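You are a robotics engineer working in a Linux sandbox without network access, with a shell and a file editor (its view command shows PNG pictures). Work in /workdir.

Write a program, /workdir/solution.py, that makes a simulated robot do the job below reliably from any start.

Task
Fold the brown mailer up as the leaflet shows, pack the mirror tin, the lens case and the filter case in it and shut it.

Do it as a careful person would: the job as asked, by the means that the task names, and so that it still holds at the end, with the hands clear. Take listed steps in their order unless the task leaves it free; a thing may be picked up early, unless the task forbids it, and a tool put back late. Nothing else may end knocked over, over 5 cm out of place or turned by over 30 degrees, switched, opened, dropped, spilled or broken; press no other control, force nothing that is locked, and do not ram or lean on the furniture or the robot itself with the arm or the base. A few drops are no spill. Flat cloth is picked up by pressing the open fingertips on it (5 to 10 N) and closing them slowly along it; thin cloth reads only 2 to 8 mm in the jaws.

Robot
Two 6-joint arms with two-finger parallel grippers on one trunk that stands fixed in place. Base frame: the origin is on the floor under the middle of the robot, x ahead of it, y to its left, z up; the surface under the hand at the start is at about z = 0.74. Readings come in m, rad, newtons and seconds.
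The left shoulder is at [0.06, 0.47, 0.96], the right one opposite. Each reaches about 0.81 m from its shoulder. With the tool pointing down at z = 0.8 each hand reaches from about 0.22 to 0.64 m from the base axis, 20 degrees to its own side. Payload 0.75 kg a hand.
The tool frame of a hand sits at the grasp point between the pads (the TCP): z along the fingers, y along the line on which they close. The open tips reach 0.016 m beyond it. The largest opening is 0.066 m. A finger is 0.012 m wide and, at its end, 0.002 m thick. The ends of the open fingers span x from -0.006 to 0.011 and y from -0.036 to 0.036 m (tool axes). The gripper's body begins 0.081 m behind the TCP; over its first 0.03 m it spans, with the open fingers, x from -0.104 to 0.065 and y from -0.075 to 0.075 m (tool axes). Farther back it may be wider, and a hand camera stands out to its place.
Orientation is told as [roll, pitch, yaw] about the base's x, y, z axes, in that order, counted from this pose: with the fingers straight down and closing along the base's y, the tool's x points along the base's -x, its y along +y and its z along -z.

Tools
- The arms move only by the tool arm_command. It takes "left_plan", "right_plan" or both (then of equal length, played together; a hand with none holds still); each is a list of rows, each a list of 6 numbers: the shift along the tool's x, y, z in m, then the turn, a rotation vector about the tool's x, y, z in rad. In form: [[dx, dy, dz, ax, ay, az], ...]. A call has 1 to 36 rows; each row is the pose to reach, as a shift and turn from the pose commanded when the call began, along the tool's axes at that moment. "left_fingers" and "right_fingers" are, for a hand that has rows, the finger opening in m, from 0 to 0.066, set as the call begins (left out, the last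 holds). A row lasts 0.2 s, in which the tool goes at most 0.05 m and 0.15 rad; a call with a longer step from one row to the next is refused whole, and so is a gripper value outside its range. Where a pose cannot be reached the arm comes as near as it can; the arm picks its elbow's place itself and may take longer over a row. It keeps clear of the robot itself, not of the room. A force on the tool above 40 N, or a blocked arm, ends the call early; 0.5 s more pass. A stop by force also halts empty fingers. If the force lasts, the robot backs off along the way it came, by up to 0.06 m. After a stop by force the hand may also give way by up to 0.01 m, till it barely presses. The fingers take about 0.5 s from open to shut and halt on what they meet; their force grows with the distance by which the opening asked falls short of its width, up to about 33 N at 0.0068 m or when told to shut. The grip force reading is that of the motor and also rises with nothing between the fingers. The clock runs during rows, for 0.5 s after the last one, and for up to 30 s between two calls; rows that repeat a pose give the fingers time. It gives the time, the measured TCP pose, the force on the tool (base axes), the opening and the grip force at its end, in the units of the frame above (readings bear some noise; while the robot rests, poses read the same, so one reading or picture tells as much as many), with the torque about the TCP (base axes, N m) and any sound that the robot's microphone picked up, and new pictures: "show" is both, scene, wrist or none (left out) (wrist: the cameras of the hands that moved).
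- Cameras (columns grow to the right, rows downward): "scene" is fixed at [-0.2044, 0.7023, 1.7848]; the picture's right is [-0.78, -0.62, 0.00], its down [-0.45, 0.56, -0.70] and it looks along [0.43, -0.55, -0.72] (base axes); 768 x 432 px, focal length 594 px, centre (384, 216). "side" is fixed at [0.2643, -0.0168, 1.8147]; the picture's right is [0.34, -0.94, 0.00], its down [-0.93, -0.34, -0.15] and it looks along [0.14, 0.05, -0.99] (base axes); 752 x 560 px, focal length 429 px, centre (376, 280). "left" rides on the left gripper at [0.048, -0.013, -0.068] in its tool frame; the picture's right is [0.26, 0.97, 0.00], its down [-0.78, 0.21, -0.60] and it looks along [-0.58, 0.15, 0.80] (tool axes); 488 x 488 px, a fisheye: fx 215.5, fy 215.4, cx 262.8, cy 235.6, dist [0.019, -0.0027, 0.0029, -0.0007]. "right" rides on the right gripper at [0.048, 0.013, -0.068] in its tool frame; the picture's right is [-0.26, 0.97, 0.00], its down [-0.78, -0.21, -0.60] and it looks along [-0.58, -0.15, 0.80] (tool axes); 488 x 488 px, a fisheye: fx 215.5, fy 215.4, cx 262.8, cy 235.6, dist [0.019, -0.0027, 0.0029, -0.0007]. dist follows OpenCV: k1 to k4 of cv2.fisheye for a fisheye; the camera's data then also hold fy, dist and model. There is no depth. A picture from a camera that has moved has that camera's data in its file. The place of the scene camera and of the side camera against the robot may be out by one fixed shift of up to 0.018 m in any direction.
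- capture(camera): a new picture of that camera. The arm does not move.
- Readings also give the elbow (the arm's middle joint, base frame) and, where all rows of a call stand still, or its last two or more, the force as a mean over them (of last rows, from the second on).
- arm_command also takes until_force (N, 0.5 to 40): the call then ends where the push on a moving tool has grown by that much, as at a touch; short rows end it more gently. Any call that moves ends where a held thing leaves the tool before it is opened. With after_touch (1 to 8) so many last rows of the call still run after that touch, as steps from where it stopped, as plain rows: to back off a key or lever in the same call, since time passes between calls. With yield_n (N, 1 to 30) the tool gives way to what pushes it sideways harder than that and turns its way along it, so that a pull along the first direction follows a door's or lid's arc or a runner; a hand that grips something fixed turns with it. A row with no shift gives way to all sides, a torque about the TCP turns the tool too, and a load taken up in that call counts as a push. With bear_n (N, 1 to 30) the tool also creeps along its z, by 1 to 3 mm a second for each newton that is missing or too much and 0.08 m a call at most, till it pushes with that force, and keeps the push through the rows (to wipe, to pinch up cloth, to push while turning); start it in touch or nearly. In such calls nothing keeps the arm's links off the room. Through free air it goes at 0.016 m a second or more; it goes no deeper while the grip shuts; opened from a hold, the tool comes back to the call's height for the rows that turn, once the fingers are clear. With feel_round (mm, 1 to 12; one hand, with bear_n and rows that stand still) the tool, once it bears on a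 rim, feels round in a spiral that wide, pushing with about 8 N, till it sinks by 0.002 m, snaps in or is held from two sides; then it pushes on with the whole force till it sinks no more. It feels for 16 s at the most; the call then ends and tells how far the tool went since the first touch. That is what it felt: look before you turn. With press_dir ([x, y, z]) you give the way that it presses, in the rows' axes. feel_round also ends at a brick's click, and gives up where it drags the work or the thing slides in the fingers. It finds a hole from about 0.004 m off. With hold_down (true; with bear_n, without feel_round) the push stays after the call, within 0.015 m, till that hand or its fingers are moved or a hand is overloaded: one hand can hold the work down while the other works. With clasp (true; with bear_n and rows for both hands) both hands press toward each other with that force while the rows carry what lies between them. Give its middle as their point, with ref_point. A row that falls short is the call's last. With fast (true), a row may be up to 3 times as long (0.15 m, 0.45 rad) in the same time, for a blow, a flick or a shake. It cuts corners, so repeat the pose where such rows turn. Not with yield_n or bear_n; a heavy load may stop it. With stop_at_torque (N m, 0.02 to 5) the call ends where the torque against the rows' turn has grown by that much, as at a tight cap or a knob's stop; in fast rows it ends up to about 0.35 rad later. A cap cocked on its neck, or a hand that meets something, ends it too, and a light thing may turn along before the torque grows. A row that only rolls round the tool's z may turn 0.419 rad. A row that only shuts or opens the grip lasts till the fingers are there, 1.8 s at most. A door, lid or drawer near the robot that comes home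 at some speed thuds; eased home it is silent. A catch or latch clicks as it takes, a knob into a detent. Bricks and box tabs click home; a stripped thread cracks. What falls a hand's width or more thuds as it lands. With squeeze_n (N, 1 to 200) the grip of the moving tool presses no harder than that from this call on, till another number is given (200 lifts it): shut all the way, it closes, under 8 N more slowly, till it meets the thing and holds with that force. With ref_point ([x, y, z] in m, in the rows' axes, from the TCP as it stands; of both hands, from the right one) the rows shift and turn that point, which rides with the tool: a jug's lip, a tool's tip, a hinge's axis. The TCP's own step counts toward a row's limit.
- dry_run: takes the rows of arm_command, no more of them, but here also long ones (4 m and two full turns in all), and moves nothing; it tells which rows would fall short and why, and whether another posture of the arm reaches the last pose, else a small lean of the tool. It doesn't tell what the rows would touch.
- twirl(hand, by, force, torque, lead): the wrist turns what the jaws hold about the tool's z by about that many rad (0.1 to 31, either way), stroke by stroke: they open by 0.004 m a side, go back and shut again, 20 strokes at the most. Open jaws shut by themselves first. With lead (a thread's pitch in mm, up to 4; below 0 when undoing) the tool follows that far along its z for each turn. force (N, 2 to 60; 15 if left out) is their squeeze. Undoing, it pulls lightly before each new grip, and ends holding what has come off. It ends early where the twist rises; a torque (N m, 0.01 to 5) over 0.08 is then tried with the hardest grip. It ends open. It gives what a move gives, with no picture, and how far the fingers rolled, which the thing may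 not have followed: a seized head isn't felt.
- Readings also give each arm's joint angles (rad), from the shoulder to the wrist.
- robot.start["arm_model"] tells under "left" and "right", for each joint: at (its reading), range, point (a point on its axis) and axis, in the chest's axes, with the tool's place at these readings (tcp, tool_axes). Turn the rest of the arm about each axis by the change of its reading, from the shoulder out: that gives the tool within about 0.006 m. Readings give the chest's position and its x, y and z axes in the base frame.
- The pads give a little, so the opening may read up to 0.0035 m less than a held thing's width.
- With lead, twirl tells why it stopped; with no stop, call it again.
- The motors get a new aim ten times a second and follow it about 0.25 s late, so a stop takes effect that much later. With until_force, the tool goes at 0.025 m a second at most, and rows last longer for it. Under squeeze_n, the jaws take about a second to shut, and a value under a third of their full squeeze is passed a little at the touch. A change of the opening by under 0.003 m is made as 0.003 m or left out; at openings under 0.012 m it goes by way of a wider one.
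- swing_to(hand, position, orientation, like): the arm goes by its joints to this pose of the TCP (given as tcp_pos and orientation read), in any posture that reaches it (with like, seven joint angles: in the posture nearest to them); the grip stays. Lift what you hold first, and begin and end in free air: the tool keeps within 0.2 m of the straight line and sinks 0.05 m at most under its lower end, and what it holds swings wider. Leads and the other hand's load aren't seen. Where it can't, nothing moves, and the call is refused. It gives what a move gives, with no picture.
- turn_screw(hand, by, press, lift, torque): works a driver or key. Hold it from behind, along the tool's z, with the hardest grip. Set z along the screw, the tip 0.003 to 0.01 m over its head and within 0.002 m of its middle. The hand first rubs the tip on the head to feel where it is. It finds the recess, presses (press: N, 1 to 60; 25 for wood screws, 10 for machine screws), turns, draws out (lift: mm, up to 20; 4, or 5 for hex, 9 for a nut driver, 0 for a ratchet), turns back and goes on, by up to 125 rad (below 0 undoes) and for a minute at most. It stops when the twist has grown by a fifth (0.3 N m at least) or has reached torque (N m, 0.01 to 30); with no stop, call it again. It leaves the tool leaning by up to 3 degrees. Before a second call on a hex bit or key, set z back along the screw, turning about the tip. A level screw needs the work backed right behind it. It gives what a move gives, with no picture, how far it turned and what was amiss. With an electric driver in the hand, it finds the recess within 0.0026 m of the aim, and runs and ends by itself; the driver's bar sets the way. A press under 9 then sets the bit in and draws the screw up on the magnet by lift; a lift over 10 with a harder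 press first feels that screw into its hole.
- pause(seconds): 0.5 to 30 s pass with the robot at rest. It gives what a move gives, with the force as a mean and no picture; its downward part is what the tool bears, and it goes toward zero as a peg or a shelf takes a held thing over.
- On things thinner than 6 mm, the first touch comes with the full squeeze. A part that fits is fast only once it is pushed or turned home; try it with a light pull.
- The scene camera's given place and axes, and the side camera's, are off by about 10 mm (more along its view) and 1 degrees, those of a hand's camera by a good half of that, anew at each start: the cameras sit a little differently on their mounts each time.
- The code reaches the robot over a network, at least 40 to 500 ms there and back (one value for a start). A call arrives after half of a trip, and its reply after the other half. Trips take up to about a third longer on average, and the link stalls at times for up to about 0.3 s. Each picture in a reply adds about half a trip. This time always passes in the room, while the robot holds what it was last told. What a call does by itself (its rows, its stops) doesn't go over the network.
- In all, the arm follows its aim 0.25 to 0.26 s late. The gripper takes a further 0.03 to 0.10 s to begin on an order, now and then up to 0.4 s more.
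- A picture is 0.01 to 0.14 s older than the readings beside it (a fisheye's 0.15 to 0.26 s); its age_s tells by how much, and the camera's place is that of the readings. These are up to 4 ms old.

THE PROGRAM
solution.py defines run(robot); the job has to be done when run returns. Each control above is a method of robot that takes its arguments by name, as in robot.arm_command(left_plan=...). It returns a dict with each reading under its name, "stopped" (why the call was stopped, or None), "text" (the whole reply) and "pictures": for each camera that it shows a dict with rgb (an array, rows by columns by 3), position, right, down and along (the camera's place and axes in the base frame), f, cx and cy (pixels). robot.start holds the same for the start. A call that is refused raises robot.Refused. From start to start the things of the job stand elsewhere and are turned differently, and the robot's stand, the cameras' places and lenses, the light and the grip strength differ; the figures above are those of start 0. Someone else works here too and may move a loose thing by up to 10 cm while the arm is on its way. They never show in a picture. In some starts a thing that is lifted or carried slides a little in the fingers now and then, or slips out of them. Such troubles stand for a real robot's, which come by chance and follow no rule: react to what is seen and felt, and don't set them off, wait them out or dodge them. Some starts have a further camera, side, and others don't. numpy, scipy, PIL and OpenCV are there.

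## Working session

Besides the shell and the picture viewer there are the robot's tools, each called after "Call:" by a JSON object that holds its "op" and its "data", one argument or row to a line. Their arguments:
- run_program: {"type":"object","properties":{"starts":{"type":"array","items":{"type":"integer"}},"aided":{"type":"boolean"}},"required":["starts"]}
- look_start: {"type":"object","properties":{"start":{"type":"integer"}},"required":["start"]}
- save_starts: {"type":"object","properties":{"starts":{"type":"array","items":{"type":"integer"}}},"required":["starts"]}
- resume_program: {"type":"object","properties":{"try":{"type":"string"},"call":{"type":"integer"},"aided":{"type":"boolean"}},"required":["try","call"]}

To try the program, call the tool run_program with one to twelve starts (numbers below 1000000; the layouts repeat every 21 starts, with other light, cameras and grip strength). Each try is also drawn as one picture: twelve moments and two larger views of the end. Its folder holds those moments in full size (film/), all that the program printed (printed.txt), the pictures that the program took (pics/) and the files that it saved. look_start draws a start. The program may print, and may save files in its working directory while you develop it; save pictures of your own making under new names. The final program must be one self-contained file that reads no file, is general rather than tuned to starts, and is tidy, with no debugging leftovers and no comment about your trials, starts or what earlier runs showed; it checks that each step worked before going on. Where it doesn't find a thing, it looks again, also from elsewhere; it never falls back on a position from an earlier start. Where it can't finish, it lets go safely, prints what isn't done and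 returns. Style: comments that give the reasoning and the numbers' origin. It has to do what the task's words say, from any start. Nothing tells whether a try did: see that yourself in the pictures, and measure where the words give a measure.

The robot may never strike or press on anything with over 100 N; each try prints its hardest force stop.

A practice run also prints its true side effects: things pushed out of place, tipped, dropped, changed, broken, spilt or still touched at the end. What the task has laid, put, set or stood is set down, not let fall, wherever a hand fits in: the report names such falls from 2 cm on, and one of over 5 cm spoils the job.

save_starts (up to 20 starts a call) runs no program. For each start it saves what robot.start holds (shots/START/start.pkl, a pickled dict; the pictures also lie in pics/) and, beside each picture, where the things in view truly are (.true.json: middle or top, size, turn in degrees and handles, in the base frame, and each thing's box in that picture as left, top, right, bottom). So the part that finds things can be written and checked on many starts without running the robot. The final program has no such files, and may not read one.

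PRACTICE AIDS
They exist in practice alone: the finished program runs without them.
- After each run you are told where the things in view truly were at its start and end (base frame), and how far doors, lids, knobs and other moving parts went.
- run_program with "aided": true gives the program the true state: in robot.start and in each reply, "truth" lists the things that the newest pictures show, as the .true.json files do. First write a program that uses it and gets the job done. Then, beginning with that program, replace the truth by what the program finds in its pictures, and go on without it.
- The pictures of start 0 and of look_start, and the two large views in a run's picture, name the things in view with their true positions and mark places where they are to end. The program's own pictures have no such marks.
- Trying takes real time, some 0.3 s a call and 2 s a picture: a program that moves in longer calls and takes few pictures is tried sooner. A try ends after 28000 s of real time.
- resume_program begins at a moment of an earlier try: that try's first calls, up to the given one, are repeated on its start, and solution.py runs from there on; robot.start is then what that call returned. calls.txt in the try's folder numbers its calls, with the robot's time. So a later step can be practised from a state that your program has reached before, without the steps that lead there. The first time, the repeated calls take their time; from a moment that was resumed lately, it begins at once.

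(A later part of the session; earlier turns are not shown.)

Call:
{"op": "run_program", "data": {
  "starts": [21,25,27,28,29,33,34,37,38,39],
  "aided": true
}}

```text
start 21: the program ran to its end; ended at 1305 s after 580 calls; force stops 0; side effects: optics mailer is still touched; picture: runs/060_start21/film.png
truly, at the start (base frame, m): brown mailer middle [0.479, -0.033, 0.741], turned 115.0 degrees; mirror tin middle [0.416, 0.387, 0.748], turned -90.0 degrees; brown mailer inside top [0.475, -0.035, 0.743], turned 115.0 degrees; lens case middle [0.579, 0.35, 0.748], turned -40.0 degrees; filter case middle [0.321, -0.344, 0.748], turned 132.0 degrees; brown mailer right inner wall middle [0.401, 0.136, 0.741], turned to -0.0 degrees (shut 90.0, open 0.0); brown mailer right wall top middle [0.414, 0.108, 0.741], turned to -0.0 degrees (shut 90.0, open 0.0); brown mailer lid middle [0.334, -0.1, 0.741], turned to -0.0 degrees (shut 90.0, open 0.0); brown mailer left lid wing middle [0.376, -0.193, 0.741], turned to 0.0 degrees (shut 90.0, open 0.0); brown mailer tuck flap middle [0.265, -0.131, 0.741], turned to -0.0 degrees (shut 90.0, open 0.0); brown mailer right front ear middle [0.504, 0.102, 0.741], turned to -0.0 degrees (shut 90.0, open 0.0); brown mailer right outer wall middle [0.428, 0.078, 0.741], turned to -0.0 degrees (shut 90.0, open 0.0); brown mailer back wall middle [0.405, -0.067, 0.741], turned to -0.0 degrees (shut 90.0, open 0.0); brown mailer left back ear middle [0.454, -0.168, 0.741], turned to 0.0 degrees (shut 90.0, open 0.0); brown mailer right lid wing middle [0.291, -0.006, 0.741], turned to 0.0 degrees (shut 90.0, open 0.0); brown mailer right back ear middle [0.36, 0.036, 0.741], turned to 0.0 degrees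 (shut 90.0, open 0.0)
truly, at the end (base frame, m): brown mailer middle [0.247, 0.219, 0.793], turned -153.0 degrees; mirror tin middle [0.309, 0.22, 0.769], turned 29.0 degrees; brown mailer inside top [0.25, 0.215, 0.794], turned -153.0 degrees; lens case middle [0.233, 0.22, 0.812], turned 91.0 degrees; filter case middle [0.27, 0.225, 0.791], turned -89.0 degrees; brown mailer tuck flap middle [0.324, 0.23, 0.938], turned to 26.5 degrees (shut 90.0, open 0.0); brown mailer left lid wing middle [0.366, 0.243, 0.834], turned to 78.7 degrees (shut 90.0, open 0.0); brown mailer left wall top middle [0.348, 0.255, 0.803], turned to 91.0 degrees (shut 90.0, open 0.0); brown mailer lid middle [0.309, 0.192, 0.877], turned to 25.9 degrees (shut 90.0, open 0.0); brown mailer left front ear middle [0.323, 0.282, 0.782], turned to 89.4 degrees (shut 90.0, open 0.0); brown mailer left outer wall middle [0.336, 0.257, 0.777], turned to 89.5 degrees (shut 90.0, open 0.0); brown mailer front wall middle [0.243, 0.266, 0.828], turned to 90.0 degrees (shut 90.0, open 0.0); brown mailer right lid wing middle [0.233, 0.177, 0.91], turned to 93.5 degrees (shut 90.0, open 0.0)
truly, parts that move: brown mailer right inner wall turns from 90 (shut) to 0 (open) degrees: -0 at the start, -0 to 108.4 on the way, 84.6 at the end; brown mailer right wall top turns from 90 (shut) to 0 (open) degrees: -0 at the start, -0.1 to 98.2 on the way, 94.6 at the end; brown mailer lid turns from 90 (shut) to 0 (open) degrees: -0 at the start, -30.6 to 55.1 on the way, 25.9 at the end; brown mailer left lid wing turns from 90 (shut) to 0 (open) degrees: 0 at the start, 0 to 172 on the way, 78.7 at the end; brown mailer tuck flap turns from 90 (shut) to 0 (open) degrees: -0 at the start, -0 to 122.1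 on the way, 26.5 at the end; brown mailer right front ear turns from 90 (shut) to 0 (open) degrees: -0 at the start, -47.6 to 172 on the way, 89.4 at the end; brown mailer right outer wall turns from 90 (shut) to 0 (open) degrees: -0 at the start, -0 to 90.5 on the way, 89.5 at the end; brown mailer back wall turns from 90 (shut) to 0 (open) degrees: -0 at the start, -0.1 to 91.3 on the way, 89.7 at the end
Held up at shutting the lid: the mailer is not to be seen.
Held up at shutting the lid: the mailer is not to be seen.
Held up at shutting the lid: the mailer is not to be seen.
left ['shutting the lid'] 1304.8

start 25: the program ran to its end; ended at 1453 s after 620 calls; force stops 0; side effects: none; picture: runs/060_start25/film.png
truly, at the start (base frame, m): brown mailer middle [0.391, -0.054, 0.741], turned -32.0 degrees; mirror tin middle [0.255, 0.248, 0.748], turned -85.0 degrees; brown mailer inside top [0.393, -0.051, 0.743], turned -32.0 degrees; lens case middle [0.355, 0.378, 0.748], turned 31.0 degrees; filter case middle [0.333, -0.304, 0.748], turned -173.0 degrees; brown mailer left lid wing middle [0.39, 0.136, 0.741], turned to 0.0 degrees (shut 90.0, open 0.0); brown mailer left back ear middle [0.339, 0.073, 0.741], turned to 0.0 degrees (shut 90.0, open 0.0); brown mailer front wall middle [0.348, -0.122, 0.741], turned to 0.0 degrees (shut 90.0, open 0.0); brown mailer tuck flap middle [0.517, 0.144, 0.741], turned to -0.0 degrees (shut 90.0, open 0.0); brown mailer left front ear middle [0.254, -0.061, 0.741], turned to -0.0 degrees (shut 90.0, open 0.0); brown mailer lid middle [0.477, 0.08, 0.741], turned to -0.0 degrees (shut 90.0, open 0.0); brown mailer right front ear middle [0.444, -0.181, 0.741], turned to -0.0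 degrees (shut 90.0, open 0.0); brown mailer left outer wall middle [0.288, 0.011, 0.741], turned to -0.0 degrees (shut 90.0, open 0.0); brown mailer back wall middle [0.434, 0.014, 0.741], turned to -0.0 degrees (shut 90.0, open 0.0); brown mailer left wall top middle [0.26, 0.028, 0.741], turned to -0.0 degrees (shut 90.0, open 0.0); brown mailer left inner wall middle [0.234, 0.045, 0.741], turned to -0.0 degrees (shut 90.0, open 0.0)
truly, at the end (base frame, m): brown mailer left wall top middle [0.3, 0.232, 0.799], turned to 94.8 degrees (shut 90.0, open 0.0); brown mailer left lid wing middle [0.3, 0.224, 0.776], turned to 88.9 degrees (shut 90.0, open 0.0); brown mailer left outer wall middle [0.3, 0.235, 0.771], turned to 89.6 degrees (shut 90.0, open 0.0); brown mailer left inner wall middle [0.299, 0.228, 0.771], turned to 84.5 degrees (shut 90.0, open 0.0); brown mailer lid middle [0.292, 0.142, 0.797], turned to 91.4 degrees (shut 90.0, open 0.0); brown mailer back wall middle [0.342, 0.138, 0.771], turned to 91.3 degrees (shut 90.0, open 0.0); brown mailer tuck flap middle [0.243, 0.146, 0.769], turned to 88.2 degrees (shut 90.0, open 0.0); brown mailer front wall middle [0.24, 0.147, 0.77], turned to 89.1 degrees (shut 90.0, open 0.0); brown mailer right wall top middle [0.284, 0.052, 0.799], turned to 93.8 degrees (shut 90.0, open 0.0); brown mailer right outer wall middle [0.284, 0.049, 0.771], turned to 89.5 degrees (shut 90.0, open 0.0); brown mailer right inner wall middle [0.284, 0.056, 0.771], turned to 85.5 degrees (shut 90.0, open 0.0); brown mailer right lid wing middle [0.286, 0.062, 0.776], turned to 94.0 degrees (shut 90.0, open 0.0); leaflet middle [0.708, 0.081, 0.873], turned -86.0 degrees
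truly, parts that move: brown mailer left lid wing turns from 90 (shut) to 0 (open) degrees: 0 at the start, -1 to 172 on the way, 88.9 at the end; brown mailer left back ear turns from 90 (shut) to 0 (open) degrees: 0 at the start, -10.6 to 172 on the way, 89.4 at the end; brown mailer front wall turns from 90 (shut) to 0 (open) degrees: 0 at the start, 0 to 152.3 on the way, 89.1 at the end; brown mailer tuck flap turns from 90 (shut) to 0 (open) degrees: -0 at the start, -0 to 126 on the way, 88.2 at the end; brown mailer left front ear turns from 90 (shut) to 0 (open) degrees: -0 at the start, -43.3 to 172 on the way, 89.4 at the end; brown mailer lid turns from 90 (shut) to 0 (open) degrees: -0 at the start, -30.4 to 91.4 on the way, 91.4 at the end; brown mailer right front ear turns from 90 (shut) to 0 (open) degrees: -0 at the start, -43.3 to 172 on the way, 89.5 at the end; brown mailer left outer wall turns from 90 (shut) to 0 (open) degrees: -0 at the start, -0.2 to 90.5 on the way, 89.6 at the end
A step was broken off: a hand did not get to its place.
A step was broken off: a pose is out of the right reach.
Held up at shutting the lid: the lid does not stay shut.
A step was broken off: a pose is out of the right reach.
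left [] 1451.5

start 27: the program ran to its end; ended at 1481 s after 711 calls; force stops 0; side effects: none; picture: runs/060_start27/film.png
truly, at the start (base frame, m): brown mailer middle [0.312, 0.051, 0.741], turned -112.0 degrees; mirror tin middle [0.268, 0.269, 0.748], turned -87.0 degrees; brown mailer inside top [0.316, 0.049, 0.743], turned -112.0 degrees; lens case middle [0.328, 0.388, 0.748], turned 98.0 degrees; filter case middle [0.384, -0.217, 0.748], turned 38.0 degrees; brown mailer left inner wall middle [0.383, 0.223, 0.741], turned to -0.0 degrees (shut 90.0, open 0.0); brown mailer right outer wall middle [0.266, -0.063, 0.741], turned to -0.0 degrees (shut 90.0, open 0.0); brown mailer right wall top middle [0.254, -0.093, 0.741], turned to -0.0 degrees (shut 90.0, open 0.0); brown mailer right back ear middle [0.343, -0.083, 0.741], turned to 0.0 degrees (shut 90.0, open 0.0); brown mailer right inner wall middle [0.242, -0.122, 0.741], turned to -0.0 degrees (shut 90.0, open 0.0); brown mailer right front ear middle [0.196, -0.024, 0.741], turned to -0.0 degrees (shut 90.0, open 0.0); brown mailer left wall top middle [0.371, 0.194, 0.741], turned to -0.0 degrees (shut 90.0, open 0.0); brown mailer back wall middle [0.387, 0.02, 0.741], turned to -0.0 degrees (shut 90.0, open 0.0); brown mailer right lid wing middle [0.421, -0.105, 0.741], turned to 0.0 degrees (shut 90.0, open 0.0); brown mailer front wall middle [0.238, 0.081, 0.741], turned to 0.0 degrees (shut 90.0, open 0.0); brown mailer left outer wall middle [0.359, 0.164, 0.741], turned to -0.0 degrees (shut 90.0, open 0.0)
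truly, at the end (base frame, m): brown mailer middle [0.244, 0.034, 0.741], turned -90.0 degrees; mirror tin middle [0.218, 0.093, 0.751], turned 135.0 degrees; brown mailer inside top [0.248, 0.034, 0.743], turned -90.0 degrees; lens case middle [0.217, -0.006, 0.751], turned -90.0 degrees; filter case middle [0.223, 0.037, 0.751], turned -180.0 degrees; brown mailer left lid wing middle [0.281, 0.122, 0.852], turned to 73.0 degrees (shut 90.0, open 0.0); brown mailer right lid wing middle [0.28, -0.047, 0.852], turned to 93.3 degrees (shut 90.0, open 0.0); brown mailer tuck flap middle [0.283, 0.034, 0.909], turned to 72.3 degrees (shut 90.0, open 0.0); brown mailer left wall top middle [0.244, 0.124, 0.799], turned to 91.6 degrees (shut 90.0, open 0.0); brown mailer right wall top middle [0.244, -0.057, 0.799], turned to 94.2 degrees (shut 90.0, open 0.0); brown mailer left outer wall middle [0.244, 0.127, 0.771], turned to 89.5 degrees (shut 90.0, open 0.0); brown mailer right outer wall middle [0.244, -0.06, 0.771], turned to 89.5 degrees (shut 90.0, open 0.0); brown mailer left inner wall middle [0.244, 0.12, 0.771], turned to 87.7 degrees (shut 90.0, open 0.0); brown mailer right inner wall middle [0.244, -0.053, 0.771], turned to 85.1 degrees (shut 90.0, open 0.0); brown mailer lid middle [0.301, 0.034, 0.849], turned to -6.0 degrees (shut 90.0, open 0.0); acetone dropper middle [0.265, -0.602, 0.785], turned -90.0 degrees
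truly, parts that move: brown mailer left inner wall turns from 90 (shut) to 0 (open) degrees: -0 at the start, -0 to 108.7 on the way, 87.7 at the end; brown mailer right outer wall turns from 90 (shut) to 0 (open) degrees: -0 at the start, -0 to 90.5 on the way, 89.5 at the end; brown mailer right wall top turns from 90 (shut) to 0 (open) degrees: -0 at the start, -0.1 to 99.3 on the way, 94.2 at the end; brown mailer right back ear turns from 90 (shut) to 0 (open) degrees: 0 at the start, -9.9 to 172 on the way, 89.4 at the end; brown mailer right inner wall turns from 90 (shut) to 0 (open) degrees: -0 at the start, -0 to 109.2 on the way, 85.1 at the end; brown mailer right front ear turns from 90 (shut) to 0 (open) degrees: -0 at the start, -45.4 to 172 on the way, 89.4 at the end; brown mailer left wall top turns from 90 (shut) to 0 (open) degrees: -0 at the start, -0.6 to 99.7 on the way, 91.6 at the end; brown mailer back wall turns from 90 (shut) to 0 (open) degrees: -0 at the start, -0 to 92.6 on the way, 89.6 at the end
Held up at shutting the lid: the lid does not stay shut.
A step was broken off: a hand did not get to its place.
A step was broken off: a hand did not get to its place.
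A step was broken off: a hand did not get to its place.
Held up at shutting the lid: the lid does not stay shut.
A step was broken off: a hand did not get to its place.
A step was broken off: a hand did not get to its place.
A step was broken off: a hand did not get to its place.
Held up at shutting the lid: the lid does not stay shut.
left ['shutting the lid'] 1481.3

start 28: the program ran to its end; ended at 1534 s after 678 calls; force stops 0; side effects: none; picture: runs/060_start28/film.png
truly, at the start (base frame, m): brown mailer middle [0.421, -0.027, 0.741], turned -141.0 degrees; mirror tin middle [0.344, 0.378, 0.748], turned -19.0 degrees; brown mailer inside top [0.423, -0.03, 0.743], turned -141.0 degrees; lens case middle [0.269, 0.122, 0.748], turned -24.0 degrees; filter case middle [0.405, -0.331, 0.748], turned -143.0 degrees; brown mailer right inner wall middle [0.276, -0.144, 0.741], turned to -0.0 degrees (shut 90.0, open 0.0); brown mailer right wall top middle [0.3, -0.124, 0.741], turned to -0.0 degrees (shut 90.0, open 0.0); brown mailer right outer wall middle [0.325, -0.104, 0.741], turned to -0.0 degrees (shut 90.0, open 0.0); brown mailer right front ear middle [0.284, -0.036, 0.741], turned to -0.0 degrees (shut 90.0, open 0.0); brown mailer front wall middle [0.37, 0.035, 0.741], turned to 0.0 degrees (shut 90.0, open 0.0); brown mailer left front ear middle [0.459, 0.105, 0.741], turned to -0.0 degrees (shut 90.0, open 0.0); brown mailer right back ear middle [0.383, -0.159, 0.741], turned to 0.0 degrees (shut 90.0, open 0.0); brown mailer right lid wing middle [0.441, -0.216, 0.741], turned to 0.0 degrees (shut 90.0, open 0.0); brown mailer back wall middle [0.471, -0.09, 0.741], turned to -0.0 degrees (shut 90.0, open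 0.0); brown mailer left outer wall middle [0.516, 0.05, 0.741], turned to -0.0 degrees (shut 90.0, open 0.0); brown mailer left wall top middle [0.541, 0.07, 0.741], turned to -0.0 degrees (shut 90.0, open 0.0)
truly, at the end (base frame, m): brown mailer middle [0.231, -0.066, 0.741], turned -91.0 degrees; mirror tin middle [0.206, -0.025, 0.751], turned 164.0 degrees; brown mailer inside top [0.235, -0.066, 0.743], turned -91.0 degrees; lens case middle [0.23, -0.127, 0.751], turned 179.0 degrees; filter case middle [0.211, -0.084, 0.751], turned -1.0 degrees; brown mailer right lid wing middle [0.257, -0.147, 0.848], turned to 93.9 degrees (shut 90.0, open 0.0); brown mailer left lid wing middle [0.258, 0.014, 0.848], turned to 93.5 degrees (shut 90.0, open 0.0); brown mailer right wall top middle [0.23, -0.156, 0.799], turned to 92.2 degrees (shut 90.0, open 0.0); brown mailer left wall top middle [0.232, 0.024, 0.799], turned to 93.4 degrees (shut 90.0, open 0.0); acetone dropper middle [0.265, -0.552, 0.785], turned -90.0 degrees; brown mailer right outer wall middle [0.23, -0.16, 0.771], turned to 89.5 degrees (shut 90.0, open 0.0); brown mailer right inner wall middle [0.231, -0.153, 0.771], turned to 87.1 degrees (shut 90.0, open 0.0); brown mailer left outer wall middle [0.232, 0.027, 0.771], turned to 89.5 degrees (shut 90.0, open 0.0); brown mailer tuck flap middle [0.25, -0.066, 0.905], turned to 71.0 degrees (shut 90.0, open 0.0); lens tissue pack middle [0.355, -0.573, 0.771], turned -90.0 degrees; brown mailer lid middle [0.279, -0.067, 0.849], turned to 4.9 degrees (shut 90.0, open 0.0)
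truly, parts that move: brown mailer right inner wall turns from 90 (shut) to 0 (open) degrees: -0 at the start, -0 to 109 on the way, 87.1 at the end; brown mailer right wall top turns from 90 (shut) to 0 (open) degrees: -0 at the start, -0.2 to 99.5 on the way, 92.2 at the end; brown mailer right outer wall turns from 90 (shut) to 0 (open) degrees: -0 at the start, -0 to 90.6 on the way, 89.5 at the end; brown mailer right front ear turns from 90 (shut) to 0 (open) degrees: -0 at the start, -44.3 to 172 on the way, 89.4 at the end; brown mailer front wall turns from 90 (shut) to 0 (open) degrees: 0 at the start, 0 to 152.5 on the way, 90.3 at the end; brown mailer left front ear turns from 90 (shut) to 0 (open) degrees: -0 at the start, -44.3 to 172 on the way, 89.4 at the end; brown mailer right back ear turns from 90 (shut) to 0 (open) degrees: 0 at the start, -11.6 to 172 on the way, 89.4 at the end; brown mailer right lid wing turns from 90 (shut) to 0 (open) degrees: 0 at the start, -19.1 to 172 on the way, 93.9 at the end
Held up at shutting the lid: the lid does not stay shut.
A step was broken off: a hand did not get to its place.
A step was broken off: a hand did not get to its place.
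Held up at shutting the lid: the lid does not stay shut.
A step was broken off: a hand did not get to its place.
A step was broken off: a hand did not get to its place.
A step was broken off: a hand did not get to its place.
Held up at shutting the lid: the lid does not stay shut.
left ['shutting the lid'] 1533.4

start 29: the program ran to its end; ended at 1574 s after 711 calls; force stops 1, the hardest at 46 N; side effects: none; picture: runs/060_start29/film.png
truly, at the start (base frame, m): brown mailer middle [0.382, -0.003, 0.741], turned 72.0 degrees; mirror tin middle [0.336, 0.495, 0.748], turned 94.0 degrees; brown mailer inside top [0.378, -0.002, 0.743], turned 72.0 degrees; lens case middle [0.593, 0.3, 0.748], turned 130.0 degrees; filter case middle [0.523, -0.168, 0.748], turned 146.0 degrees; brown mailer left back ear middle [0.271, -0.085, 0.741], turned to 0.0 degrees (shut 90.0, open 0.0); brown mailer back wall middle [0.305, 0.023, 0.741], turned to -0.0 degrees (shut 90.0, open 0.0); brown mailer left lid wing middle [0.198, -0.05, 0.741], turned to 0.0 degrees (shut 90.0, open 0.0); brown mailer left outer wall middle [0.343, -0.119, 0.741], turned to -0.0 degrees (shut 90.0, open 0.0); brown mailer left wall top middle [0.333, -0.15, 0.741], turned to -0.0 degrees (shut 90.0, open 0.0); brown mailer lid middle [0.23, 0.047, 0.741], turned to -0.0 degrees (shut 90.0, open 0.0); brown mailer left inner wall middle [0.323, -0.18, 0.741], turned to -0.0 degrees (shut 90.0, open 0.0); brown mailer left front ear middle [0.421, -0.134, 0.741], turned to -0.0 degrees (shut 90.0, open 0.0); brown mailer front wall middle [0.458, -0.028, 0.741], turned to 0.0 degrees (shut 90.0, open 0.0); brown mailer tuck flap middle [0.159, 0.071, 0.741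], turned to -0.0 degrees (shut 90.0, open 0.0); brown mailer right back ear middle [0.342, 0.129, 0.741], turned to 0.0 degrees (shut 90.0, open 0.0)
truly, at the end (base frame, m): brown mailer middle [0.284, 0.112, 0.741], turned -110.0 degrees; mirror tin middle [0.315, 0.122, 0.751], turned 113.0 degrees; brown mailer inside top [0.288, 0.11, 0.743], turned -110.0 degrees; lens case middle [0.24, 0.063, 0.751], turned -20.0 degrees; filter case middle [0.259, 0.102, 0.751], turned -20.0 degrees; brown mailer left lid wing middle [0.337, 0.183, 0.847], turned to 83.3 degrees (shut 90.0, open 0.0); brown mailer tuck flap middle [0.298, 0.107, 0.901], turned to 77.5 degrees (shut 90.0, open 0.0); brown mailer left wall top middle [0.315, 0.197, 0.799], turned to 92.5 degrees (shut 90.0, open 0.0); brown mailer lid middle [0.328, 0.096, 0.849], turned to 6.3 degrees (shut 90.0, open 0.0); brown mailer left outer wall middle [0.316, 0.2, 0.771], turned to 89.5 degrees (shut 90.0, open 0.0); brown mailer left inner wall middle [0.314, 0.193, 0.771], turned to 86.8 degrees (shut 90.0, open 0.0); acetone dropper middle [0.265, -0.502, 0.785], turned -90.0 degrees; brown mailer front wall middle [0.236, 0.129, 0.77], turned to 90.6 degrees (shut 90.0, open 0.0); lens tissue pack middle [0.355, -0.523, 0.771], turned -90.0 degrees; brown mailer back wall middle [0.333, 0.094, 0.771], turned to 90.0 degrees (shut 90.0, open 0.0); lens brush middle [0.265, -0.564, 0.786], turned -90.0 degrees
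truly, parts that move: brown mailer left back ear turns from 90 (shut) to 0 (open) degrees: 0 at the start, -12.7 to 172 on the way, 89.4 at the end; brown mailer back wall turns from 90 (shut) to 0 (open) degrees: -0 at the start, -0 to 91.4 on the way, 90 at the end; brown mailer left lid wing turns from 90 (shut) to 0 (open) degrees: 0 at the start, -0.7 to 172 on the way, 83.3 at the end; brown mailer left outer wall turns from 90 (shut) to 0 (open) degrees: -0 at the start, -0.2 to 90.6 on the way, 89.5 at the end; brown mailer left wall top turns from 90 (shut) to 0 (open) degrees: -0 at the start, -0.1 to 99.5 on the way, 92.5 at the end; brown mailer lid turns from 90 (shut) to 0 (open) degrees: -0 at the start, -31.3 to 52.9 on the way, 6.3 at the end; brown mailer left inner wall turns from 90 (shut) to 0 (open) degrees: -0 at the start, -0 to 108.1 on the way, 86.8 at the end; brown mailer left front ear turns from 90 (shut) to 0 (open) degrees: -0 at the start, -40.7 to 172 on the way, 89.4 at the end
A step was broken off: a hand did not get to its place.
Held up at shutting the lid: the lid does not stay shut.
A step was broken off: a hand did not get to its place.
A step was broken off: a hand did not get to its place.
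Held up at shutting the lid: the lid does not stay shut.
A step was broken off: a hand did not get to its place.
A step was broken off: a hand did not get to its place.
A step was broken off: a hand met too much force.
Held up at shutting the lid: the lid does not stay shut.
left ['shutting the lid'] 1573.8

start 33: the program ran to its end; ended at 1826 s after 818 calls; force stops 0; side effects: optics mailer right dust is still touched; optics mailer left dust is still touched; picture: runs/060_start33/film.png
truly, at the start (base frame, m): brown mailer middle [0.469, 0.025, 0.741], turned 49.0 degrees; mirror tin middle [0.349, 0.326, 0.748], turned -52.0 degrees; brown mailer inside top [0.466, 0.027, 0.743], turned 49.0 degrees; lens case middle [0.531, 0.273, 0.748], turned 27.0 degrees; filter case middle [0.402, -0.314, 0.748], turned -90.0 degrees; brown mailer left wall top middle [0.367, -0.092, 0.741], turned to -0.0 degrees (shut 90.0, open 0.0); brown mailer left outer wall middle [0.388, -0.068, 0.741], turned to -0.0 degrees (shut 90.0, open 0.0); brown mailer left front ear middle [0.455, -0.112, 0.741], turned to -0.0 degrees (shut 90.0, open 0.0); brown mailer left inner wall middle [0.347, -0.116, 0.741], turned to -0.0 degrees (shut 90.0, open 0.0); brown mailer left back ear middle [0.335, -0.008, 0.741], turned to 0.0 degrees (shut 90.0, open 0.0); brown mailer front wall middle [0.529, -0.028, 0.741], turned to 0.0 degrees (shut 90.0, open 0.0); brown mailer right lid wing middle [0.416, 0.207, 0.741], turned to 0.0 degrees (shut 90.0, open 0.0); brown mailer lid middle [0.348, 0.129, 0.741], turned to -0.0 degrees (shut 90.0, open 0.0); brown mailer tuck flap middle [0.291, 0.178, 0.741], turned to -0.0 degrees (shut 90.0, open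 0.0); brown mailer back wall middle [0.408, 0.078, 0.741], turned to -0.0 degrees (shut 90.0, open 0.0); brown mailer left lid wing middle [0.28, 0.051, 0.741], turned to 0.0 degrees (shut 90.0, open 0.0)
truly, at the end (base frame, m): brown mailer middle [0.224, 0.005, 0.731], turned -90.0 degrees; mirror tin middle [0.197, 0.065, 0.728], turned 147.0 degrees; lens case middle [0.195, -0.037, 0.727], turned -90.0 degrees; filter case middle [0.201, 0.018, 0.73], turned 0.0 degrees; lens tissue pack middle [0.405, -0.623, 0.771], turned -90.0 degrees; acetone dropper middle [0.315, -0.602, 0.785], turned -90.0 degrees; lens brush middle [0.315, -0.664, 0.786], turned -90.0 degrees
truly, parts that move: brown mailer left wall top turns from 90 (shut) to 0 (open) degrees: -0 at the start, -0.1 to 99.8 on the way, 93.8 at the end; brown mailer left outer wall turns from 90 (shut) to 0 (open) degrees: -0 at the start, -0.2 to 90.5 on the way, 89.5 at the end; brown mailer left front ear turns from 90 (shut) to 0 (open) degrees: -0 at the start, -45.4 to 172 on the way, 89.4 at the end; brown mailer left inner wall turns from 90 (shut) to 0 (open) degrees: -0 at the start, -0 to 110.9 on the way, 85.1 at the end; brown mailer left back ear turns from 90 (shut) to 0 (open) degrees: 0 at the start, -10 to 172 on the way, 89.4 at the end; brown mailer front wall turns from 90 (shut) to 0 (open) degrees: 0 at the start, 0 to 152.8 on the way, 90 at the end; brown mailer right lid wing turns from 90 (shut) to 0 (open) degrees: 0 at the start, -20.6 to 172 on the way, 92 at the end; brown mailer lid turns from 90 (shut) to 0 (open) degrees: -0 at the start, -29.3 to 41.8 on the way, 2 at the end
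Held up at shutting the lid: the lid does not stay shut.
A step was broken off: a hand did not get to its place.
A step was broken off: a hand did not get to its place.
A step was broken off: a hand did not get to its place.
A step was broken off: a hand did not get to its place.
Held up at shutting the lid: the lid does not stay shut.
A step was broken off: a hand did not get to its place.
A step was broken off: a hand did not get to its place.
A step was broken off: a hand did not get to its place.
A step was broken off: a hand did not get to its place.
A step was broken off: a hand did not get to its place.
A step was broken off: a hand did not get to its place.
Held up at shutting the lid: the lid does not stay shut.
left ['shutting the lid'] 1826.2

start 34: the program ran to its end; ended at 1164 s after 531 calls; force stops 0; side effects: none; picture: runs/060_start34/film.png
truly, at the start (base frame, m): brown mailer middle [0.395, 0.006, 0.741], turned 80.0 degrees; mirror tin middle [0.311, 0.278, 0.748], turned 133.0 degrees; brown mailer inside top [0.391, 0.007, 0.743], turned 80.0 degrees; lens case middle [0.576, 0.226, 0.748], turned -42.0 degrees; filter case middle [0.296, -0.397, 0.748], turned -165.0 degrees; brown mailer right back ear middle [0.337, 0.13, 0.741], turned to 0.0 degrees (shut 90.0, open 0.0); brown mailer right lid wing middle [0.255, 0.135, 0.741], turned to 0.0 degrees (shut 90.0, open 0.0); brown mailer right outer wall middle [0.416, 0.127, 0.741], turned to -0.0 degrees (shut 90.0, open 0.0); brown mailer right wall top middle [0.422, 0.158, 0.741], turned to -0.0 degrees (shut 90.0, open 0.0); brown mailer right inner wall middle [0.427, 0.189, 0.741], turned to -0.0 degrees (shut 90.0, open 0.0); brown mailer back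 wall middle [0.316, 0.02, 0.741], turned to -0.0 degrees (shut 90.0, open 0.0); brown mailer lid middle [0.238, 0.033, 0.741], turned to -0.0 degrees (shut 90.0, open 0.0); brown mailer right front ear middle [0.492, 0.103, 0.741], turned to -0.0 degrees (shut 90.0, open 0.0); brown mailer tuck flap middle [0.164, 0.046, 0.741], turned to -0.0 degrees (shut 90.0, open 0.0); brown mailer left back ear middle [0.298, -0.091, 0.741], turned to 0.0 degrees (shut 90.0, open 0.0); brown mailer left lid wing middle [0.22, -0.068, 0.741], turned to 0.0 degrees (shut 90.0, open 0.0)
truly, at the end (base frame, m): brown mailer right wall top middle [0.393, -0.095, 0.799], turned to 94.8 degrees (shut 90.0, open 0.0); brown mailer left wall top middle [0.39, 0.085, 0.799], turned to 92.0 degrees (shut 90.0, open 0.0); brown mailer right outer wall middle [0.393, -0.099, 0.771], turned to 89.5 degrees (shut 90.0, open 0.0); brown mailer left outer wall middle [0.39, 0.088, 0.771], turned to 89.5 degrees (shut 90.0, open 0.0); brown mailer right lid wing middle [0.393, -0.086, 0.776], turned to 93.7 degrees (shut 90.0, open 0.0); brown mailer right inner wall middle [0.392, -0.092, 0.771], turned to 84.5 degrees (shut 90.0, open 0.0); brown mailer left inner wall middle [0.39, 0.081, 0.771], turned to 87.3 degrees (shut 90.0, open 0.0); brown mailer lid middle [0.392, -0.005, 0.797], turned to 91.4 degrees (shut 90.0, open 0.0); brown mailer back wall middle [0.442, -0.005, 0.771], turned to 91.2 degrees (shut 90.0, open 0.0); brown mailer front wall middle [0.34, -0.006, 0.77], turned to 89.2 degrees (shut 90.0, open 0.0); leaflet middle [0.758, -0.013, 0.873], turned -85.0 degrees
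truly, parts that move: brown mailer right back ear turns from 90 (shut) to 0 (open) degrees: 0 at the start, -11.3 to 172 on the way, 89.4 at the end; brown mailer right lid wing turns from 90 (shut) to 0 (open) degrees: 0 at the start, -18.2 to 172 on the way, 93.7 at the end; brown mailer right outer wall turns from 90 (shut) to 0 (open) degrees: -0 at the start, -0 to 90.5 on the way, 89.5 at the end; brown mailer right wall top turns from 90 (shut) to 0 (open) degrees: -0 at the start, -0.1 to 99.3 on the way, 94.8 at the end; brown mailer right inner wall turns from 90 (shut) to 0 (open) degrees: -0 at the start, -0 to 110.7 on the way, 84.5 at the end; brown mailer back wall turns from 90 (shut) to 0 (open) degrees: -0 at the start, -0 to 91.3 on the way, 91.2 at the end; brown mailer lid turns from 90 (shut) to 0 (open) degrees: -0 at the start, -30.6 to 91.4 on the way, 91.4 at the end; brown mailer right front ear turns from 90 (shut) to 0 (open) degrees: -0 at the start, -47.1 to 172 on the way, 89.4 at the end
A step was broken off: the filter case is not in the fingers.
left [] 1163.5

start 37: the program ran to its end; ended at 1571 s after 714 calls; force stops 0; side effects: optics mailer front is still touched; picture: runs/060_start37/film.png
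truly, at the start (base frame, m): brown mailer middle [0.466, 0.053, 0.741], turned 72.0 degrees; mirror tin middle [0.55, 0.388, 0.748], turned -75.0 degrees; brown mailer inside top [0.462, 0.054, 0.743], turned 72.0 degrees; lens case middle [0.322, 0.313, 0.748], turned -160.0 degrees; filter case middle [0.329, -0.153, 0.748], turned 117.0 degrees; brown mailer left back ear middle [0.355, -0.029, 0.741], turned to 0.0 degrees (shut 90.0, open 0.0); brown mailer left wall top middle [0.417, -0.094, 0.741], turned to -0.0 degrees (shut 90.0, open 0.0); brown mailer left inner wall middle [0.407, -0.124, 0.741], turned to -0.0 degrees (shut 90.0, open 0.0); brown mailer left outer wall middle [0.427, -0.063, 0.741], turned to -0.0 degrees (shut 90.0, open 0.0); brown mailer left lid wing middle [0.282, 0.005, 0.741], turned to 0.0 degrees (shut 90.0, open 0.0); brown mailer right lid wing middle [0.347, 0.201, 0.741], turned to 0.0 degrees (shut 90.0, open 0.0); brown mailer left front ear middle [0.506, -0.078, 0.741], turned to -0.0 degrees (shut 90.0, open 0.0); brown mailer back wall middle [0.389, 0.079, 0.741], turned to -0.0 degrees (shut 90.0, open 0.0); brown mailer right back ear middle [0.426, 0.185, 0.741], turned to 0.0 degrees (shut 90.0, open 0.0); brown mailer lid middle [0.314, 0.103, 0.741], turned to -0.0 degrees (shut 90.0, open 0.0); brown mailer tuck flap middle [0.243, 0.127, 0.741], turned to -0.0 degrees (shut 90.0, open 0.0)
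truly, at the end (base frame, m): brown mailer middle [0.23, -0.045, 0.741], turned -89.0 degrees; mirror tin middle [0.253, 0.008, 0.751], turned 118.0 degrees; brown mailer inside top [0.234, -0.045, 0.743], turned -89.0 degrees; lens case middle [0.248, -0.09, 0.751], turned 88.0 degrees; filter case middle [0.239, -0.045, 0.751], turned -178.0 degrees; brown mailer right lid wing middle [0.256, -0.125, 0.849], turned to 93.9 degrees (shut 90.0, open 0.0); brown mailer left lid wing middle [0.254, 0.036, 0.849], turned to 94.2 degrees (shut 90.0, open 0.0); brown mailer right wall top middle [0.229, -0.135, 0.799], turned to 93.4 degrees (shut 90.0, open 0.0); brown mailer left wall top middle [0.227, 0.045, 0.799], turned to 91.3 degrees (shut 90.0, open 0.0); brown mailer right outer wall middle [0.23, -0.138, 0.77], turned to 89.5 degrees (shut 90.0, open 0.0); brown mailer left outer wall middle [0.228, 0.049, 0.77], turned to 89.5 degrees (shut 90.0, open 0.0); brown mailer right inner wall middle [0.23, -0.131, 0.771], turned to 85.9 degrees (shut 90.0, open 0.0); brown mailer left inner wall middle [0.228, 0.042, 0.771], turned to 88.0 degrees (shut 90.0, open 0.0); brown mailer tuck flap middle [0.248, -0.044, 0.905], turned to 73.4 degrees (shut 90.0, open 0.0); brown mailer lid middle [0.276, -0.044, 0.85], turned to 2.3 degrees (shut 90.0, open 0.0); acetone dropper middle [0.315, -0.602, 0.785], turned -90.0 degrees
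truly, parts that move: brown mailer left back ear turns from 90 (shut) to 0 (open) degrees: 0 at the start, -11.3 to 172 on the way, 89.4 at the end; brown mailer left wall top turns from 90 (shut) to 0 (open) degrees: -0 at the start, -0.2 to 99.7 on the way, 91.3 at the end; brown mailer left inner wall turns from 90 (shut) to 0 (open) degrees: -0 at the start, -0 to 108.8 on the way, 88 at the end; brown mailer left outer wall turns from 90 (shut) to 0 (open) degrees: -0 at the start, -0.2 to 90.5 on the way, 89.5 at the end; brown mailer left lid wing turns from 90 (shut) to 0 (open) degrees: 0 at the start, 0 to 172 on the way, 94.2 at the end; brown mailer right lid wing turns from 90 (shut) to 0 (open) degrees: 0 at the start, -19.2 to 172 on the way, 93.9 at the end; brown mailer left front ear turns from 90 (shut) to 0 (open) degrees: -0 at the start, -52.4 to 172 on the way, 89.4 at the end; brown mailer back wall turns from 90 (shut) to 0 (open) degrees: -0 at the start, -0.1 to 91.3 on the way, 90.1 at the end
Held up at shutting the lid: the lid does not stay shut.
A step was broken off: a hand did not get to its place.
A step was broken off: a hand did not get to its place.
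Held up at shutting the lid: the lid does not stay shut.
A step was broken off: a hand did not get to its place.
A step was broken off: a hand did not get to its place.
A step was broken off: a hand did not get to its place.
Held up at shutting the lid: the lid does not stay shut.
left ['shutting the lid'] 1571.1

start 38: the program ran to its end; ended at 1595 s after 743 calls; force stops 0; side effects: none; picture: runs/060_start38/film.png
truly, at the start (base frame, m): brown mailer middle [0.39, 0.069, 0.741], turned 101.0 degrees; mirror tin middle [0.271, 0.334, 0.748], turned 45.0 degrees; brown mailer inside top [0.386, 0.068, 0.743], turned 101.0 degrees; lens case middle [0.358, 0.347, 0.748], turned 101.0 degrees; filter case middle [0.373, -0.294, 0.748], turned 71.0 degrees; brown mailer right inner wall middle [0.356, 0.252, 0.741], turned to 0.0 degrees (shut 90.0, open 0.0); brown mailer right wall top middle [0.361, 0.221, 0.741], turned to -0.0 degrees (shut 90.0, open 0.0); brown mailer right outer wall middle [0.367, 0.189, 0.741], turned to -0.0 degrees (shut 90.0, open 0.0); brown mailer left lid wing middle [0.252, -0.062, 0.741], turned to 0.0 degrees (shut 90.0, open 0.0); brown mailer left back ear middle [0.333, -0.056, 0.741], turned to 0.0 degrees (shut 90.0, open 0.0); brown mailer right back ear middle [0.292, 0.165, 0.741], turned to 0.0 degrees (shut 90.0, open 0.0); brown mailer lid middle [0.233, 0.039, 0.741], turned to -0.0 degrees (shut 90.0, open 0.0); brown mailer back wall middle [0.311, 0.054, 0.741], turned to -0.0 degrees (shut 90.0, open 0.0); brown mailer right front ear middle [0.447, 0.194, 0.741], turned to -0.0 degrees (shut 90.0, open 0.0); brown mailer left outer wall middle [0.413, -0.052, 0.741], turned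 to -0.0 degrees (shut 90.0, open 0.0); brown mailer tuck flap middle [0.159, 0.025, 0.741], turned to -0.0 degrees (shut 90.0, open 0.0)
truly, at the end (base frame, m): brown mailer middle [0.354, -0.194, 0.741], turned -55.0 degrees; mirror tin middle [0.315, -0.164, 0.751], turned -66.0 degrees; brown mailer inside top [0.358, -0.192, 0.743], turned -55.0 degrees; lens case middle [0.371, -0.257, 0.751], turned -57.0 degrees; filter case middle [0.346, -0.208, 0.751], turned -146.0 degrees; brown mailer tuck flap middle [0.386, -0.172, 0.914], turned to 58.6 degrees (shut 90.0, open 0.0); brown mailer right lid wing middle [0.429, -0.24, 0.851], turned to 94.4 degrees (shut 90.0, open 0.0); brown mailer right wall top middle [0.407, -0.268, 0.799], turned to 94.9 degrees (shut 90.0, open 0.0); brown mailer lid middle [0.4, -0.162, 0.849], turned to -3.2 degrees (shut 90.0, open 0.0); brown mailer right outer wall middle [0.409, -0.271, 0.771], turned to 89.5 degrees (shut 90.0, open 0.0); brown mailer right inner wall middle [0.404, -0.265, 0.771], turned to 84.3 degrees (shut 90.0, open 0.0); brown mailer front wall middle [0.312, -0.224, 0.77], turned to 89.6 degrees (shut 90.0, open 0.0); brown mailer left lid wing middle [0.336, -0.108, 0.851], turned to 93.6 degrees (shut 90.0, open 0.0); acetone dropper middle [0.265, -0.602, 0.785], turned -90.0 degrees; lens tissue pack middle [0.355, -0.623, 0.771], turned -90.0 degrees; brown mailer back wall middle [0.397, -0.164, 0.771], turned to 89.1 degrees (shut 90.0, open 0.0)
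truly, parts that move: brown mailer right inner wall turns from 90 (shut) to 0 (open) degrees: 0 at the start, 0 to 108.7 on the way, 84.3 at the end; brown mailer right wall top turns from 90 (shut) to 0 (open) degrees: -0 at the start, -0.1 to 99.2 on the way, 94.9 at the end; brown mailer right outer wall turns from 90 (shut) to 0 (open) degrees: -0 at the start, -0 to 90.5 on the way, 89.5 at the end; brown mailer left lid wing turns from 90 (shut) to 0 (open) degrees: 0 at the start, 0 to 172 on the way, 93.6 at the end; brown mailer left back ear turns from 90 (shut) to 0 (open) degrees: 0 at the start, -15 to 172 on the way, 89.4 at the end; brown mailer right back ear turns from 90 (shut) to 0 (open) degrees: 0 at the start, -15 to 172 on the way, 89.4 at the end; brown mailer lid turns from 90 (shut) to 0 (open) degrees: -0 at the start, -30.1 to 53.7 on the way, -3.2 at the end; brown mailer back wall turns from 90 (shut) to 0 (open) degrees: -0 at the start, -0 to 91.7 on the way, 89.1 at the end
Held up at shutting the lid: the lid does not stay shut.
A step was broken off: a hand did not get to its place.
A step was broken off: a hand did not get to its place.
A step was broken off: a hand did not get to its place.
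A step was broken off: a pose is out of the left reach.
Held up at shutting the lid: the lid does not stay shut.
A step was broken off: a hand did not get to its place.
A step was broken off: a pose is out of the left reach.
A step was broken off: a hand did not get to its place.
A step was broken off: a hand did not get to its place.
A step was broken off: a hand did not get to its place.
A step was broken off: a pose is out of the left reach.
Held up at shutting the lid: the lid does not stay shut.
left ['shutting the lid'] 1594.8

start 39: the program ran to its end; ended at 1687 s after 705 calls; force stops 0; side effects: none; picture: runs/060_start39/film.png
truly, at the start (base frame, m): brown mailer middle [0.416, -0.021, 0.741], turned -171.0 degrees; mirror tin middle [0.364, 0.377, 0.748], turned 78.0 degrees; brown mailer inside top [0.416, -0.025, 0.743], turned -171.0 degrees; lens case middle [0.493, 0.304, 0.748], turned 12.0 degrees; filter case middle [0.317, -0.319, 0.748], turned -159.0 degrees; brown mailer right back ear middle [0.316, -0.116, 0.741], turned to 0.0 degrees (shut 90.0, open 0.0); brown mailer right outer wall middle [0.294, -0.039, 0.741], turned to -0.0 degrees (shut 90.0, open 0.0); brown mailer back wall middle [0.428, -0.1, 0.741], turned to -0.0 degrees (shut 90.0, open 0.0); brown mailer right wall top middle [0.262, -0.044, 0.741], turned to -0.0 degrees (shut 90.0, open 0.0); brown mailer right lid wing middle [0.338, -0.194, 0.741], turned to 0.0 degrees (shut 90.0, open 0.0); brown mailer right inner wall middle [0.231, -0.049, 0.741], turned to -0.0 degrees (shut 90.0, open 0.0); brown mailer lid middle [0.439, -0.178, 0.741], turned to -0.0 degrees (shut 90.0, open 0.0); brown mailer right front ear middle [0.292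, 0.041, 0.741], turned to -0.0 degrees (shut 90.0, open 0.0); brown mailer front wall middle [0.403, 0.059, 0.741], turned to 0.0 degrees (shut 90.0, open 0.0); brown mailer left back ear middle [0.539, -0.082, 0.741], turned to 0.0 degrees (shut 90.0, open 0.0); brown mailer tuck flap middle [0.451, -0.253, 0.741], turned to -0.0 degrees (shut 90.0, open 0.0)
truly, at the end (base frame, m): brown mailer middle [0.239, 0.014, 0.741], turned -85.0 degrees; mirror tin middle [0.259, 0.07, 0.751], turned -86.0 degrees; brown mailer inside top [0.243, 0.014, 0.743], turned -85.0 degrees; lens case middle [0.263, -0.032, 0.751], turned -177.0 degrees; filter case middle [0.248, 0.016, 0.751], turned 3.0 degrees; brown mailer left lid wing middle [0.254, 0.096, 0.845], turned to 94.7 degrees (shut 90.0, open 0.0); brown mailer right lid wing middle [0.267, -0.065, 0.845], turned to 92.1 degrees (shut 90.0, open 0.0); brown mailer right wall top middle [0.247, -0.076, 0.799], turned to 93.4 degrees (shut 90.0, open 0.0); brown mailer left wall top middle [0.232, 0.104, 0.799], turned to 94.7 degrees (shut 90.0, open 0.0); brown mailer right outer wall middle [0.247, -0.079, 0.771], turned to 89.5 degrees (shut 90.0, open 0.0); brown mailer left outer wall middle [0.232, 0.107, 0.771], turned to 89.5 degrees (shut 90.0, open 0.0); brown mailer right inner wall middle [0.247, -0.072, 0.771], turned to 85.9 degrees (shut 90.0, open 0.0); brown mailer left inner wall middle [0.232, 0.1, 0.771], turned to 84.6 degrees (shut 90.0, open 0.0); brown mailer tuck flap middle [0.246, 0.015, 0.9], turned to 73.3 degrees (shut 90.0, open 0.0); brown mailer lid middle [0.281, 0.018, 0.849], turned to 10.8 degrees (shut 90.0, open 0.0); brown mailer back wall middle [0.291, 0.018, 0.771],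 turned to 90.1 degrees (shut 90.0, open 0.0)
truly, parts that move: brown mailer right back ear turns from 90 (shut) to 0 (open) degrees: 0 at the start, -11.5 to 172 on the way, 89.4 at the end; brown mailer right outer wall turns from 90 (shut) to 0 (open) degrees: -0 at the start, -0 to 90.6 on the way, 89.5 at the end; brown mailer back wall turns from 90 (shut) to 0 (open) degrees: -0 at the start, -0 to 91.9 on the way, 90.1 at the end; brown mailer right wall top turns from 90 (shut) to 0 (open) degrees: -0 at the start, -0.1 to 99.3 on the way, 93.4 at the end; brown mailer right lid wing turns from 90 (shut) to 0 (open) degrees: 0 at the start, -18 to 172 on the way, 92.1 at the end; brown mailer right inner wall turns from 90 (shut) to 0 (open) degrees: -0 at the start, -0 to 109.2 on the way, 85.9 at the end; brown mailer lid turns from 90 (shut) to 0 (open) degrees: -0 at the start, -29.5 to 49.6 on the way, 10.8 at the end; brown mailer right front ear turns from 90 (shut) to 0 (open) degrees: -0 at the start, -45.6 to 172 on the way, 89.4 at the end
Held up at shutting the lid: the lid does not stay shut.
A step was broken off: a hand did not get to its place.
A step was broken off: a hand did not get to its place.
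A step was broken off: a hand did not get to its place.
A step was broken off: a hand did not get to its place.
Held up at shutting the lid: the lid does not stay shut.
A step was broken off: a hand did not get to its place.
A step was broken off: a hand did not get to its place.
A step was broken off: a hand did not get to its place.
Held up at shutting the lid: the lid does not stay shut.
left ['shutting the lid'] 1686.9
```

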